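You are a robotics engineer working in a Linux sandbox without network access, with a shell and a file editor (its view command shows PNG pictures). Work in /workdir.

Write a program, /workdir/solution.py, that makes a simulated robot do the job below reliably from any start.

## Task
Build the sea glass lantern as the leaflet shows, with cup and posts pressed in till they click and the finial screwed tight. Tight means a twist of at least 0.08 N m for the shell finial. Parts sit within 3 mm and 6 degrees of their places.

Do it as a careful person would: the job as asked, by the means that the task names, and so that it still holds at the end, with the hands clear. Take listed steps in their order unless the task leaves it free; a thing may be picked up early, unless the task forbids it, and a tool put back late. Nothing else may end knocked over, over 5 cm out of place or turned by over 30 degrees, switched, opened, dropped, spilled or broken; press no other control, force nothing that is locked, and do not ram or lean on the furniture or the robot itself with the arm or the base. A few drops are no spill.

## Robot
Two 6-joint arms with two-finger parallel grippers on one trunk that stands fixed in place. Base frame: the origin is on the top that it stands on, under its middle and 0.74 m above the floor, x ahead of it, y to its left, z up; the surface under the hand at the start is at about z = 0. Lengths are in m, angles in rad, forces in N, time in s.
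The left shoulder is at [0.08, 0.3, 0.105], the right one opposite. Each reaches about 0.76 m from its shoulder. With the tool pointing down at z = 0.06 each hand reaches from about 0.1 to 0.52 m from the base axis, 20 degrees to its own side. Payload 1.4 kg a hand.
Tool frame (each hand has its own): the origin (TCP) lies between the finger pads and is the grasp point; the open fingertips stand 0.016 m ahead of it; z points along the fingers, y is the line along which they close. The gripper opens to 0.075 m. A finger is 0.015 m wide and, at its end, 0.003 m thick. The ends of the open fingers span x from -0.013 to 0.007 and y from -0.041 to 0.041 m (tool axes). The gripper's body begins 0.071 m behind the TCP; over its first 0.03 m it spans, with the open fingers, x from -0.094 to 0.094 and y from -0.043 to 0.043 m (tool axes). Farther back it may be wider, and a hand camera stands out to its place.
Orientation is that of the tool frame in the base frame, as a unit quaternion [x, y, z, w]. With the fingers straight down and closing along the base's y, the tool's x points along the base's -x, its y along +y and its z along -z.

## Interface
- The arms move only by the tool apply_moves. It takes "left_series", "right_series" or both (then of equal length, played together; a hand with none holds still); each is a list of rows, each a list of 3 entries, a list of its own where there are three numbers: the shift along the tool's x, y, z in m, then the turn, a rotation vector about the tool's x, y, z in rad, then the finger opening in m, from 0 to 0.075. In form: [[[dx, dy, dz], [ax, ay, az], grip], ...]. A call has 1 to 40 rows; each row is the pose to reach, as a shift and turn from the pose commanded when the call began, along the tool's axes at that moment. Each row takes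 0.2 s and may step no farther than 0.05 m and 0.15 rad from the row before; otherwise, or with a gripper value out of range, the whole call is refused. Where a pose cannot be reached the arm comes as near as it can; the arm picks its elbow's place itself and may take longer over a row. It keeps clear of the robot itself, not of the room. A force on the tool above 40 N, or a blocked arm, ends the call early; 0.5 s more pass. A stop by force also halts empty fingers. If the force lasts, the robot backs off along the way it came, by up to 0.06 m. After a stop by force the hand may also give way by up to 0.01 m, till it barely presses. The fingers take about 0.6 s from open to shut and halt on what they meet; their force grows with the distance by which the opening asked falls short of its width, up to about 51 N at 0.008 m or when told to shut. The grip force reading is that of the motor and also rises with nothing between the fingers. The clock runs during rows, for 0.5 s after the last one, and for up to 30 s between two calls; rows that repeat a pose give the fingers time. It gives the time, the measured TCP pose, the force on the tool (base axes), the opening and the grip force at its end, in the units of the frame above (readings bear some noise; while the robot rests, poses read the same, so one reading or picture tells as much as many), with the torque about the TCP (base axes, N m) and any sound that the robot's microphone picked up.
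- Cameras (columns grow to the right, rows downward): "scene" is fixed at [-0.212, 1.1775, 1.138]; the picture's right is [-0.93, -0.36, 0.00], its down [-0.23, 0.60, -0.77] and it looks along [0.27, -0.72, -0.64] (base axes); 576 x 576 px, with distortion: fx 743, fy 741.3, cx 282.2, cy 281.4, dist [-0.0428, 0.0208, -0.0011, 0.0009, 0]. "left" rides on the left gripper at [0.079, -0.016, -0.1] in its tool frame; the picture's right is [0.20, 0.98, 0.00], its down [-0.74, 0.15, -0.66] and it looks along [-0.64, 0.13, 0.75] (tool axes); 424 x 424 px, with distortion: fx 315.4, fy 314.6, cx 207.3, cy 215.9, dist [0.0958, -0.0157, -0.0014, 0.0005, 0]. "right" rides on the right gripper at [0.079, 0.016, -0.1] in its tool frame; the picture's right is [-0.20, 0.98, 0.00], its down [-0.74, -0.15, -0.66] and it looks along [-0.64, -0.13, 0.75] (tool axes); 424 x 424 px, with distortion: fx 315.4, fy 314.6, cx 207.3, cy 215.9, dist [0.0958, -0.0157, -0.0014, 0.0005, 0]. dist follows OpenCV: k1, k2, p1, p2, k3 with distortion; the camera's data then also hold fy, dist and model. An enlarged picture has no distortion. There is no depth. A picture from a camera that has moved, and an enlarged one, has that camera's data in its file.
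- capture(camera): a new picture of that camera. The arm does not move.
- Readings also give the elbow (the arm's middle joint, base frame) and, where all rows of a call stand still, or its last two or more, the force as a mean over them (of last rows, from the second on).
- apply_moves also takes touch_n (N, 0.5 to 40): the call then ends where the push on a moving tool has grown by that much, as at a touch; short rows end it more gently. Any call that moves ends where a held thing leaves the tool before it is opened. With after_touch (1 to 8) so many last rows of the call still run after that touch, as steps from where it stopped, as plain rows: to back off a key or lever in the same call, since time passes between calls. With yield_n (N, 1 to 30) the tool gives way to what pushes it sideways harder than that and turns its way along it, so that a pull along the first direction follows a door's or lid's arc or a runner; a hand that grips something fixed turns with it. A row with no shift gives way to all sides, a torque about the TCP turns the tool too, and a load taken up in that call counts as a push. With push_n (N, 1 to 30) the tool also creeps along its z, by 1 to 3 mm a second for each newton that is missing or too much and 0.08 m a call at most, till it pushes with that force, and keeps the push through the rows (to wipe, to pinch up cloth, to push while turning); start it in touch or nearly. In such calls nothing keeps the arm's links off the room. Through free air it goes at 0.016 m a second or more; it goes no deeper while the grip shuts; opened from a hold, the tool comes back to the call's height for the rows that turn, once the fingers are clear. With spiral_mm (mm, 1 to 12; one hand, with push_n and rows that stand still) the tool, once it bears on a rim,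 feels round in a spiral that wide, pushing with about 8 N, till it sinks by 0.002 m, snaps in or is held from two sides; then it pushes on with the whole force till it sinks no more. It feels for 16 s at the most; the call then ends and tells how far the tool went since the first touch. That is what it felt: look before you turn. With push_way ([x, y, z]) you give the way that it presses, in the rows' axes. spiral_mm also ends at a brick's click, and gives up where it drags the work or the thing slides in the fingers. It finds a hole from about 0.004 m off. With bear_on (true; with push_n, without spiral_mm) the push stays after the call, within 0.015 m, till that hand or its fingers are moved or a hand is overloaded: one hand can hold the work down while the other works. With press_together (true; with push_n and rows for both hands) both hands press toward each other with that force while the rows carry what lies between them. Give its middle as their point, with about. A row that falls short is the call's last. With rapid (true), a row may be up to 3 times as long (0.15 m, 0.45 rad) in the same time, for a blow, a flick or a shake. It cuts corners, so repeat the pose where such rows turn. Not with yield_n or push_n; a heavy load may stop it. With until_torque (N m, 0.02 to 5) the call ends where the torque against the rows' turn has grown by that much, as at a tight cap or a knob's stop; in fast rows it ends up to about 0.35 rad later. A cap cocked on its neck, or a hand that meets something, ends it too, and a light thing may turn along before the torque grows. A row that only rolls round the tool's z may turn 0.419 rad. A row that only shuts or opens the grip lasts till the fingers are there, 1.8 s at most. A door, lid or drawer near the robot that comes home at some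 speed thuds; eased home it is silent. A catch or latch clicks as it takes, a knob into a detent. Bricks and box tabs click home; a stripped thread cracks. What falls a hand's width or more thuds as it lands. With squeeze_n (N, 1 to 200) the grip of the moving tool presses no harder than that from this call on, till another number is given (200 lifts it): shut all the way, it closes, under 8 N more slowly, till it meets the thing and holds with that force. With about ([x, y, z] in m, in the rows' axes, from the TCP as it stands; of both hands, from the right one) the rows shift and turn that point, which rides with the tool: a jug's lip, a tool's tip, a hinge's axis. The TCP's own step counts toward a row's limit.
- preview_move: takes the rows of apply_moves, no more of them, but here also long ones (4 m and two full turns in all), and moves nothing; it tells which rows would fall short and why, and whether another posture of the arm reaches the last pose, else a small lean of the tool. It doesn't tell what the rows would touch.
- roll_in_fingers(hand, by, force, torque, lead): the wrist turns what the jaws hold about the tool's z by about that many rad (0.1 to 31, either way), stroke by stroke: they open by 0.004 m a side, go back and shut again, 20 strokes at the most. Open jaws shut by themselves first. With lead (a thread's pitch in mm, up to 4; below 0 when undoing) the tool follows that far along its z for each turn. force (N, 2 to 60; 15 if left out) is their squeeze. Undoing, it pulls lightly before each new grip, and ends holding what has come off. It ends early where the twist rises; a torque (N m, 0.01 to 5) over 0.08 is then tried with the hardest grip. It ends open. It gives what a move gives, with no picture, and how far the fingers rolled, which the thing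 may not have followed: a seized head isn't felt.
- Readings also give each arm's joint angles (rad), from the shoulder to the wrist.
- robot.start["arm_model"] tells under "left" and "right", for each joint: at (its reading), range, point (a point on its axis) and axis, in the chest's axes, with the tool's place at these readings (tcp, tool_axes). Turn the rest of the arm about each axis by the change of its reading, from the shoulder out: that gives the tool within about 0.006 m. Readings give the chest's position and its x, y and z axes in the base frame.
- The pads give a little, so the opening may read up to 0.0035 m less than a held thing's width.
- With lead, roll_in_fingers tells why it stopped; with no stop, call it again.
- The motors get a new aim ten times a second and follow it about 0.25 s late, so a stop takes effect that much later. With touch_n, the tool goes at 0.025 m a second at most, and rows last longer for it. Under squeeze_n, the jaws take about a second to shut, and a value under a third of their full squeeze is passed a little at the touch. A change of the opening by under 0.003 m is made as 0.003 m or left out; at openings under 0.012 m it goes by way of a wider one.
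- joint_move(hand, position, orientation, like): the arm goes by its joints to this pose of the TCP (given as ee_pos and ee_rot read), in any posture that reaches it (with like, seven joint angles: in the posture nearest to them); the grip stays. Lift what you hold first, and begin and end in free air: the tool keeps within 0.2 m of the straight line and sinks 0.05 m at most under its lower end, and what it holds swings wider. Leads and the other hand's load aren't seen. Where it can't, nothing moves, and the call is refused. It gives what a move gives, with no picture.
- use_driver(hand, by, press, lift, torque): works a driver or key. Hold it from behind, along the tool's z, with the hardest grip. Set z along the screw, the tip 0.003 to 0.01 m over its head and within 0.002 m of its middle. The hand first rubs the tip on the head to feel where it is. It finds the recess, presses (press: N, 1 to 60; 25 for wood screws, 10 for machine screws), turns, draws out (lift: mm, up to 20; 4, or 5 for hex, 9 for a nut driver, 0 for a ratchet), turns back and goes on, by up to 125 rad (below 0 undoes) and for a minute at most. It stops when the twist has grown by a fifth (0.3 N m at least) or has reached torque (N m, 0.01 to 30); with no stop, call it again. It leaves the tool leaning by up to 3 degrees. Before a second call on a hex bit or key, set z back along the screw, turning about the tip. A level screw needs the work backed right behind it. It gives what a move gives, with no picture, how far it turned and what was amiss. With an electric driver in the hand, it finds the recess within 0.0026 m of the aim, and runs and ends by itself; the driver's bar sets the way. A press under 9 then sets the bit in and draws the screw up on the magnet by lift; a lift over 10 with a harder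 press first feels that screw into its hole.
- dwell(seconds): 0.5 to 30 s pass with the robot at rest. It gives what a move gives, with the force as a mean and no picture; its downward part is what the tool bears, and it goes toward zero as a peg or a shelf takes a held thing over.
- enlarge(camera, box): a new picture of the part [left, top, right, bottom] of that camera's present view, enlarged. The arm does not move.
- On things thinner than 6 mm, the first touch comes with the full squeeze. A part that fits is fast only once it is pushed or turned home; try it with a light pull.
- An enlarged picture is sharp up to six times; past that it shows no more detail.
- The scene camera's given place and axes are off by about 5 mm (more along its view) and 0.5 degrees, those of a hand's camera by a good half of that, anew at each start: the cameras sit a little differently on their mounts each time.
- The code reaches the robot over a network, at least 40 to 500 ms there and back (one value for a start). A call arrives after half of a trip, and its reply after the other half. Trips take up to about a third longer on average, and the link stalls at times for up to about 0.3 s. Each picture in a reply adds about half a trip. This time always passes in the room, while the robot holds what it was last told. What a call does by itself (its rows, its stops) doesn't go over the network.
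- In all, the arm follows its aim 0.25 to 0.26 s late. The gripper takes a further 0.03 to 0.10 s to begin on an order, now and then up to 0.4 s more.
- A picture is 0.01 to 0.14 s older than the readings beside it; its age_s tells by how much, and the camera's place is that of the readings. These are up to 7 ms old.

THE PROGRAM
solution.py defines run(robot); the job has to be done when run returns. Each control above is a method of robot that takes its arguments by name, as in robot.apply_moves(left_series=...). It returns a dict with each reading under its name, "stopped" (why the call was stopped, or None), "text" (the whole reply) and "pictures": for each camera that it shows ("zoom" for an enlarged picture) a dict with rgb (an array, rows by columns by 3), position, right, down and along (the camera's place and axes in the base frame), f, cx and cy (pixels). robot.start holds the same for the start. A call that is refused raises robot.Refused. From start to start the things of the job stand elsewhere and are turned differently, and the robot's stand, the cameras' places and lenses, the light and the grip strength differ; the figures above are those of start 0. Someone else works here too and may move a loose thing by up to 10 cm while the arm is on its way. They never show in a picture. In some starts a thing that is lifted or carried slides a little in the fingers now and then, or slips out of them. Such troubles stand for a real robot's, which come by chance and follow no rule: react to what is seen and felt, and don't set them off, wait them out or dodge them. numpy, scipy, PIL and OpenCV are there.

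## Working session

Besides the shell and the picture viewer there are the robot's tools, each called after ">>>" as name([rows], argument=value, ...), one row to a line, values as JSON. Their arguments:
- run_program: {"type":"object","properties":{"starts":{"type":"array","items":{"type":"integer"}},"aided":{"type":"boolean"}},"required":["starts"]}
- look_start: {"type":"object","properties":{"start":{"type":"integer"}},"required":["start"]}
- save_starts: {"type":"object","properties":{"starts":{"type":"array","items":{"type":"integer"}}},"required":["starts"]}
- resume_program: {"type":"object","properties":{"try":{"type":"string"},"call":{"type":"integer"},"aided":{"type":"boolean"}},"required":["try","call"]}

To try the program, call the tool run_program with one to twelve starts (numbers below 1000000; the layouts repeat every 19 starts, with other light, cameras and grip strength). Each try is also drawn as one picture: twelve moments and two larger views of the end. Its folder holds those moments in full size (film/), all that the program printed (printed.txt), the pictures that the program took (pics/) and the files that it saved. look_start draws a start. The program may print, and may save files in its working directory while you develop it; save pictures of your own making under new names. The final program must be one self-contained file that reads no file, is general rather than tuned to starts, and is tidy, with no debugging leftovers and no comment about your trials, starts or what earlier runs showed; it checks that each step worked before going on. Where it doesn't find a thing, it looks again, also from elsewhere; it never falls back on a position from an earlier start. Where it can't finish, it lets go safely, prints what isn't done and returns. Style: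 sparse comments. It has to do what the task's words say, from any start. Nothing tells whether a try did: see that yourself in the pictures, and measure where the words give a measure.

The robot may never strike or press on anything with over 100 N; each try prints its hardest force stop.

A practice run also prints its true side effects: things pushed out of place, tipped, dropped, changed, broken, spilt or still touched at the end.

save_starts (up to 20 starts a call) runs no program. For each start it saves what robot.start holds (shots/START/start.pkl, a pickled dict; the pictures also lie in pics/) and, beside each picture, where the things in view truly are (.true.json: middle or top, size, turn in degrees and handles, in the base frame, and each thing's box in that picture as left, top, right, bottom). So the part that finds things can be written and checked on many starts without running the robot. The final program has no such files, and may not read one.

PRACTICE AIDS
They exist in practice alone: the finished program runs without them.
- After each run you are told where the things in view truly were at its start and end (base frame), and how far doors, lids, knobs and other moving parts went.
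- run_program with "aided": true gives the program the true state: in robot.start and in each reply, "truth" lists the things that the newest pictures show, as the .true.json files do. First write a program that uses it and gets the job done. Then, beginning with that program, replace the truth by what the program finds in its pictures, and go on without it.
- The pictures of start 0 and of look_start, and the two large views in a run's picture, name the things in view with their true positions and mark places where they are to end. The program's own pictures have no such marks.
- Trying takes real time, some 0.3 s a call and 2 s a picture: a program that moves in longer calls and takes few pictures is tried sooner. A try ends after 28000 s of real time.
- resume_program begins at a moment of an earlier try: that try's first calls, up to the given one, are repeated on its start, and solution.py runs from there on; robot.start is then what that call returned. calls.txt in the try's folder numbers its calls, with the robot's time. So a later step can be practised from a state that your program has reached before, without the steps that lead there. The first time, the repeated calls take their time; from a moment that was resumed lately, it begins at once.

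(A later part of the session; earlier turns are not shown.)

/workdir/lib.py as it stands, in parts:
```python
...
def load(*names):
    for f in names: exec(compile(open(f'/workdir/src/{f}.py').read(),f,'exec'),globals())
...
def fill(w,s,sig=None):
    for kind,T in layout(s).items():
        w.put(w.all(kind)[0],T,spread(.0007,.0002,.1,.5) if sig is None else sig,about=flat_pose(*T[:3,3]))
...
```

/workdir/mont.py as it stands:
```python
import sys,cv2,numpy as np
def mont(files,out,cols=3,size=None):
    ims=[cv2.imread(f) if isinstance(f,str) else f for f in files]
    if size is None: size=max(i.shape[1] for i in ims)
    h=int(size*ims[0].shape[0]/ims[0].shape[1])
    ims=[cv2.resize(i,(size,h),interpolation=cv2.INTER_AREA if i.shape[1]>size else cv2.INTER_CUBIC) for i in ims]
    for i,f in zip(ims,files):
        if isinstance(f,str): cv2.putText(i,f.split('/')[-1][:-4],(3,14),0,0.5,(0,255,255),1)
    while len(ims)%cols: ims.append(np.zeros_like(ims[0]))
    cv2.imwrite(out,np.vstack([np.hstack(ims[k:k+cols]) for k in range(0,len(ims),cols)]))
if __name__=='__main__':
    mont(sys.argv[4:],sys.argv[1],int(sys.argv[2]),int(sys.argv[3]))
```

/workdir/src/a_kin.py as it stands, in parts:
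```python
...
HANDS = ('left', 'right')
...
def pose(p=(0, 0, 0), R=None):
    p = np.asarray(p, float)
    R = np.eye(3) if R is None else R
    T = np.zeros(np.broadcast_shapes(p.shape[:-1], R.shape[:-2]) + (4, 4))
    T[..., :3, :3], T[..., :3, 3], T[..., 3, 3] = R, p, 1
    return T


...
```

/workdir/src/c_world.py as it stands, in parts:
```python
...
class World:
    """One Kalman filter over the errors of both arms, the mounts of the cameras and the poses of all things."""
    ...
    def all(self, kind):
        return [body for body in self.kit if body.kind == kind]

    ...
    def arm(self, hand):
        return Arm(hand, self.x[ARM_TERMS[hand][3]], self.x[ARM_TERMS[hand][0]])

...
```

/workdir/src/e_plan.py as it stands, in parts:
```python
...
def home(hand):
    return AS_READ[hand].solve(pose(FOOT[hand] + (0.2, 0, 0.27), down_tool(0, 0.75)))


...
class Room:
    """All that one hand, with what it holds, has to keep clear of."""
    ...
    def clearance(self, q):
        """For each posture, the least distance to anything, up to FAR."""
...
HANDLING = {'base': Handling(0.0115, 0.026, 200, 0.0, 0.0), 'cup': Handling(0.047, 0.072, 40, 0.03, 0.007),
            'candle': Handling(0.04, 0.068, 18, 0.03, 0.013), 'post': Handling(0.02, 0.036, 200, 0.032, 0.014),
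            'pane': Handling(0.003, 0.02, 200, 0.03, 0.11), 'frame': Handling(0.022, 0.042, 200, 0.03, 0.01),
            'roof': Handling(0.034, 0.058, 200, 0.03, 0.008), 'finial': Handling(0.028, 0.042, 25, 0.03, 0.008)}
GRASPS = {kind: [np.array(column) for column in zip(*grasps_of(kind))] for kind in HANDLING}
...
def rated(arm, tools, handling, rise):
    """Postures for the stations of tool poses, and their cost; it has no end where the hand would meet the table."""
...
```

View /workdir/pics/v.png

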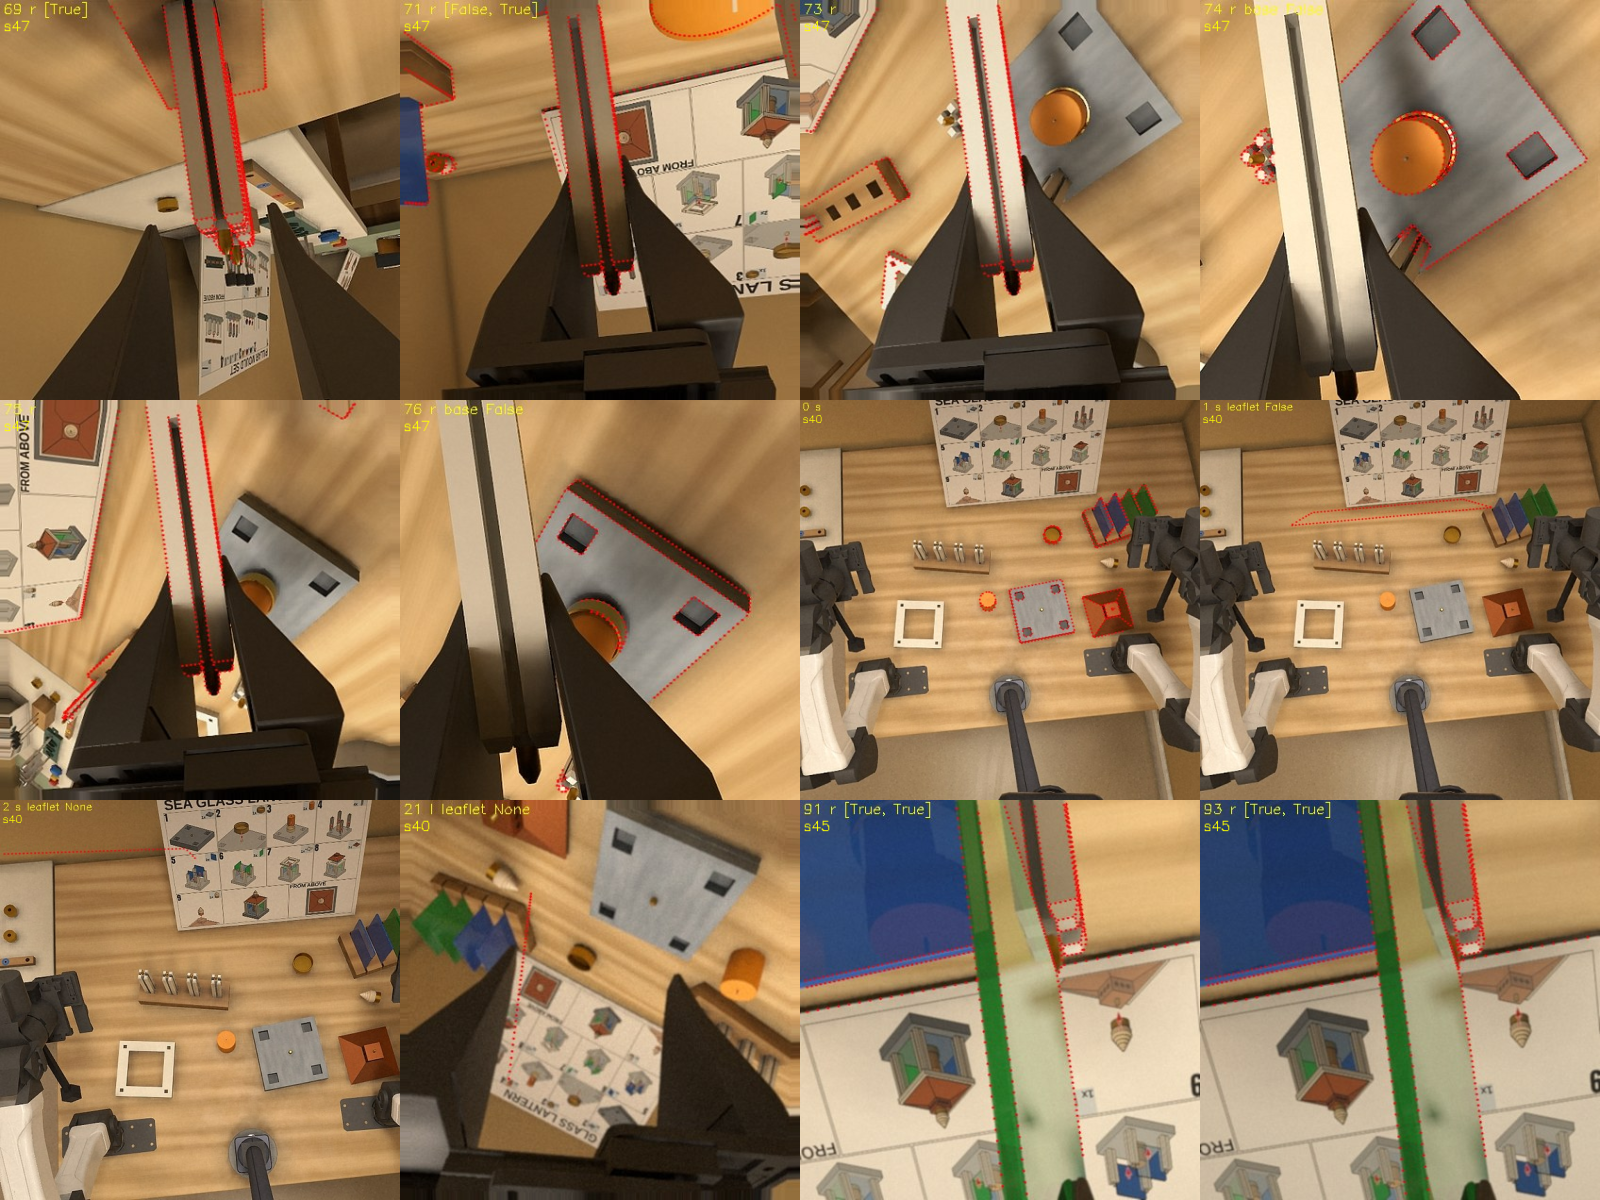

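```bash
cd /workdir && for s in 38 39 41 42 44; do echo "== $s"; grep -E "screw|stroke|height" runs/022_start$s/log.txt | grep -v CUT | awk '/screw/{print;next} /height/{printf " h=%s", $0 ~ /\[ /? $6:$5; next} {printf " %s:%s", $3,$5} END{print ""}' | cut -c1-700; grep -E "CHECKPOINT" runs/022_start$s/log.txt | awk '{printf "%s@%s ", $3,$1} END{print ""}'; grep -c " NO" runs/022_start$s/log.txt; grep -E " NO|again" runs/022_start$s/log.txt | awk '$1>130' | cut -c1-100 | head -12;  done
```

```text
== 38
 702 screw right stroke 136
 h=5.67 13:0.11 13:0.10 13:0.07 h=4.64 13:0.11 13:0.11 13:0.07 h=3.42 13:0.12 h=3.01 13:0.10 13:0.11 h=2.18 13:0.11 13:0.05 13:0.09 h=1.03 13:0.12 h=0.67 17:0.07 17:0.07 13:0.09 13:-0.21 h=-0.2 20:0.49 20:0.52
survey@80 left12@146 left11@175 left10@214 left9@258 left8@304 left7@343 left6@400 left5@451 left4@503 left3@558 left2@587 left1@619 left0@701 left0@1252 end@1254 
1
 618    see 113 scene base 0.89 n569 s71 NO
 619    again base 0.96 n570 s45 True
== 39
 710 screw right stroke 136
 h=5.63 13:0.05 13:0.03 13:0.10 h=4.65 13:0.04 13:0.07 13:0.06 h=3.43 13:0.08 13:0.04 13:0.05 h=2.28 13:0.08 13:0.08 13:0.03 h=1.03 13:0.03 13:0.08 13:-0.14 h=-0.1 17:0.33 17:0.26
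survey@92 left12@131 left11@157 left10@198 left9@243 left8@291 left7@355 left6@411 left5@463 left4@512 left3@561 left2@592 left1@625 left0@710 left0@1231 end@1233 
0
== 41
 845 screw left stroke 136
 h=5.8 13:0.08 13:0.07 13:0.08 h=4.68 13:0.05 13:0.09 13:0.05 h=3.46 13:0.04 13:0.07 13:0.07 h=2.29 13:0.07 13:0.05 13:0.05 h=1.17 13:-0.00 13:0.07 13:0.05 h=0.08 13:-0.17 h=-0.24 17:0.31 17:0.26
survey@112 left12@221 left11@257 left10@304 left9@350 left8@396 left7@438 left6@492 left5@545 left4@599 left3@653 left2@687 left1@720 left0@845 left0@1375 end@1378 
6
 771    see 152 scene finial 0.65 n62 s14 NO
 771    again finial 0.65 n62 s14 False
 796    see 158 scene finial 0.67 n63 s8 NO
 796    again finial 0.67 n63 s8 False
 797    see 159 left finial 0.63 n139 s12 NO
 797    again finial 0.90 n137 s1 True
 817    see 162 left base 0.64 n307 s57 NO
 817    again base 0.99 n306 s7 True
 831    see 164 scene base 0.79 n803 s75 NO
 832    again base 0.82 n802 s4 True
 835    see 165 left base 0.62 n292 s36 NO
 835    again base 0.87 n292 s2 True
== 42
 795 screw left stroke 128
 h=5.59 13:0.12 h=5.41 13:0.09 13:0.13 h=4.61 13:0.06 13:0.09 13:0.07 h=3.49 13:0.07 13:0.06 13:0.09 h=2.45 13:0.04 13:0.12 h=1.72 13:0.10 h=1.35 13:0.08 13:0.06 13:0.07 h=0.31 13:0.01 h=-0.08 17:0.21 17:0.22
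survey@93 left12@159 left11@194 left10@249 left9@300 left8@355 left7@405 left6@466 left5@519 left4@578 left3@631 left2@673 left1@714 left0@795 left0@1352 end@1355 
1
 466    see 91 scene pane 0.52 n104 s0 NO
== 44
 752 screw right stroke 132
 h=5.66 13:0.04 13:0.08 13:0.03 h=4.67 13:0.05 13:0.10 13:0.05 h=3.47 13:0.08 13:0.10 13:0.10 h=2.34 13:0.10 13:0.09 13:0.11 h=1.23 13:0.08 13:0.06 13:0.09 h=0.15 13:-0.15 h=-0.14 17:0.32 17:0.33
survey@125 left12@193 left11@221 left10@257 left9@298 left8@339 left7@380 left6@432 left5@478 left4@529 left3@584 left2@618 left1@653 left0@752 left0@1270 end@1273 
0
```

```bash
cd /workdir && cat > t_ent.py <<'E'
import sys,glob,re
for d in sorted(glob.glob('/workdir/runs/%s_start*'%sys.argv[1]),key=lambda d:int(d.split('start')[-1])):
    out=[];n=0;kind=''
    for l in open(d+'/log.txt'):
        w=l.split()
        if len(w)<2: continue
        if w[1]=='take': kind=w[2][:4]+w[3][0].upper()+w[5]
        if w[1]=='aimed': n+=1
        if w[1]=='TROUBLE': out.append('!')
        if w[1]=='CHECKPOINT' and w[2].startswith('left') and kind: out.append(kind+('' if n==1 else '(x%d)'%n)); n=0; kind=''
    print(d.split('start')[-1],' '.join(out))
E
python3 t_ent.py 022; grep -A3 -B12 "left the tool" runs/013_start6/log.txt | cut -c1-200 | head -40;  grep -A3 -B6 "left the tool" runs/013_start9/log.txt | cut -c1-200 | head -20
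```

```text
38 cupR10 candL5 postL20 postL20 postL15 postL15 paneR31 paneR36 paneR31 paneR41 framL20 roofR30 finiR30
39 cupR0 candR5 postL20 postL25 postL25 postL55(x2) paneR26 paneR31 paneR31 paneR36 framL30 roofR30 finiR30
40 
41 cupL0 candL5 postL15 postL15 postL15 postL15 paneR31 paneR36 paneR31 paneR36 framL20 roofL25 finiR29(x2)
42 cupR10 candL10 postL20 postL20 postL15 postL20 paneR26 paneR31 paneR36 paneR46 framL20 roofR25 finiR20
44 cupR10 candL10 postL15 postL15 postL15 postL20 paneR26 paneR36 paneR31 paneR46 framL20 roofL30 finiR25(x2)
45 cupL10 candL25 postL15 postL15 postL20 postL20 paneR31 paneR35 paneR36 ! ! ! ! ! ! !
47 cupR0 candR10 postL20(x2) postL30(x2) ! ! ! ! ! ! !
  82 base from [298.02  60.4 ] by [ -19.05  -11.     -0.01    0.09   -0.09 -703.8 ]
  82 take base left tilt 0 [-0.92  0.42  1.7   1.03 -0.01  0.43]
  85    see 12 left base 0.99 n315 s1 OK
  87    see 13 left base 0.98 n355 s1 OK
  89    miss [-0.63 -0.29 -0.95 -1.09 -2.19 -4.51] gap 11.6 49.9
 101    see 14 left base 0.95 n421 s0 OK
 101 base missed by [10.79 -9.37 -0.    0.07 -0.13  6.34]
 103 take cup right tilt 10 [0.58 0.87 0.99 1.12 0.02 0.05]
 105    see 15 right cup 0.99 n293 s0 OK
 107    see 16 right cup 0.99 n340 s0 OK
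 111    miss [ 0.68 -0.27  3.66 -0.14  5.42  2.57] gap 46.2 39.5
 113    hover [ 0.99  0.54  1.36  1.09 -0.   -0.09] tilt 10
 119    call 37 right CUT stopped in row 5 (right hand): the held thing left the tool; the commanded pose is now the measured one stopped in row 5 (right hand): the held thing left the tool; the comma
 119 FAILED the cup was not where it should be
 119 CHECKPOINT failed call 56
 100    see 14 right base 1.00 n142 s0 OK
 100 base missed by [ -0.03 -10.71   0.01  -0.03  -0.07  20.27]
 101 take cup right tilt 0 [0.93 0.55 1.55 1.05 0.01 0.01]
 104    see 15 right cup 0.98 n283 s0 OK
 105    see 16 right cup 0.98 n357 s0 OK
 108    miss [-0.34  0.44 -1.86  0.58 -1.41  1.72] gap 46.2 35.5
 109    call 35 right CUT stopped in row 7 (right hand): the held thing left the tool; the commanded pose is now the measured one stopped in row 7 (right hand): the held thing left the tool; the comma
 109 FAILED the cup was not where it should be
 109 CHECKPOINT failed call 53
```

```bash
cd /workdir && cat > t_18.py <<'E'
exec(open('lib.py').read())
s=18
st=pickle.load(open(f'shots/{s}/start.pkl','rb')); w=World(st); fill(w,s)
for b in w.kit: b.checked=True
for h in HANDS: w.q[h]=home(h)
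w.wall=-0.485
f=w.all('finial')[0]; T=w.pose(f); print(T)
tools,costs=GRASPS['finial']; H=HANDLING['finial']
for hand in HANDS:
    q,c=rated(w.arm(hand),T@tools,H,H.lift)
    good=np.flatnonzero(np.isfinite(c)); print(hand,len(good))
    room=Room(w,hand,H.opening,[f]+[b for b in w.kit if b.kind in('roof','pane')],())
    rows=[]
    for i in good:
        cl=room.clearance(q[i]); G=T@tools[i]
        rows.append((cl.min(),cl,G[:3,2],G[:3,1],q[i,1]))
    for r in sorted(rows,key=lambda r:-r[0])[:6]: print(*[np.round(x,3) for x in r[1:]])
E
OMP_NUM_THREADS=1 python3 t_18.py; python3 - <<'E'
import cv2,glob
im=cv2.imread('/workdir/shots/18/pics/000_scene.png'); cv2.imwrite('/workdir/pics/v.png',cv2.resize(im,None,fx=1.6,fy=1.6,interpolation=cv2.INTER_CUBIC))
E
```

```text
[[-0.3907 -0.      0.9205  0.1247]
 [ 0.9205 -0.      0.3907 -0.3096]
 [ 0.      1.      0.      0.014 ]
 [ 0.      0.      0.      1.    ]]
left 1
[ 0.038 -0.001  0.007] [-0.513 -0.602 -0.612] [ 0.338 -0.797  0.5  ] [-1.302  0.885  1.183  0.444 -0.722 -1.41 ]
right 61
[ 0.009 -0.015 -0.016] [-0.611 -0.029 -0.791] [-0.377  0.889  0.259] [0.102 0.247 2.333 1.231 0.034 0.395]
[ 0.008 -0.017 -0.017] [-0.611 -0.029 -0.791] [-0.377  0.889  0.259] [0.102 0.249 2.348 1.214 0.034 0.394]
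[-0.012 -0.02  -0.016] [ 0.141  0.331 -0.933] [-0.377  0.889  0.259] [-0.455 -0.636  2.677  1.132  0.362  0.826]
[-0.006 -0.019 -0.02 ] [ 0.06   0.302 -0.951] [-0.377  0.889  0.259] [-0.364 -0.565  2.637  1.135  0.305  0.75 ]
[ 0.006 -0.02  -0.017] [-0.548  0.011 -0.837] [-0.377  0.889  0.259] [0.072 0.156 2.37  1.205 0.051 0.415]
[-0.012 -0.021 -0.015] [ 0.141  0.331 -0.933] [-0.377  0.889  0.259] [-0.469 -0.638  2.662  1.154  0.362  0.84 ]
```

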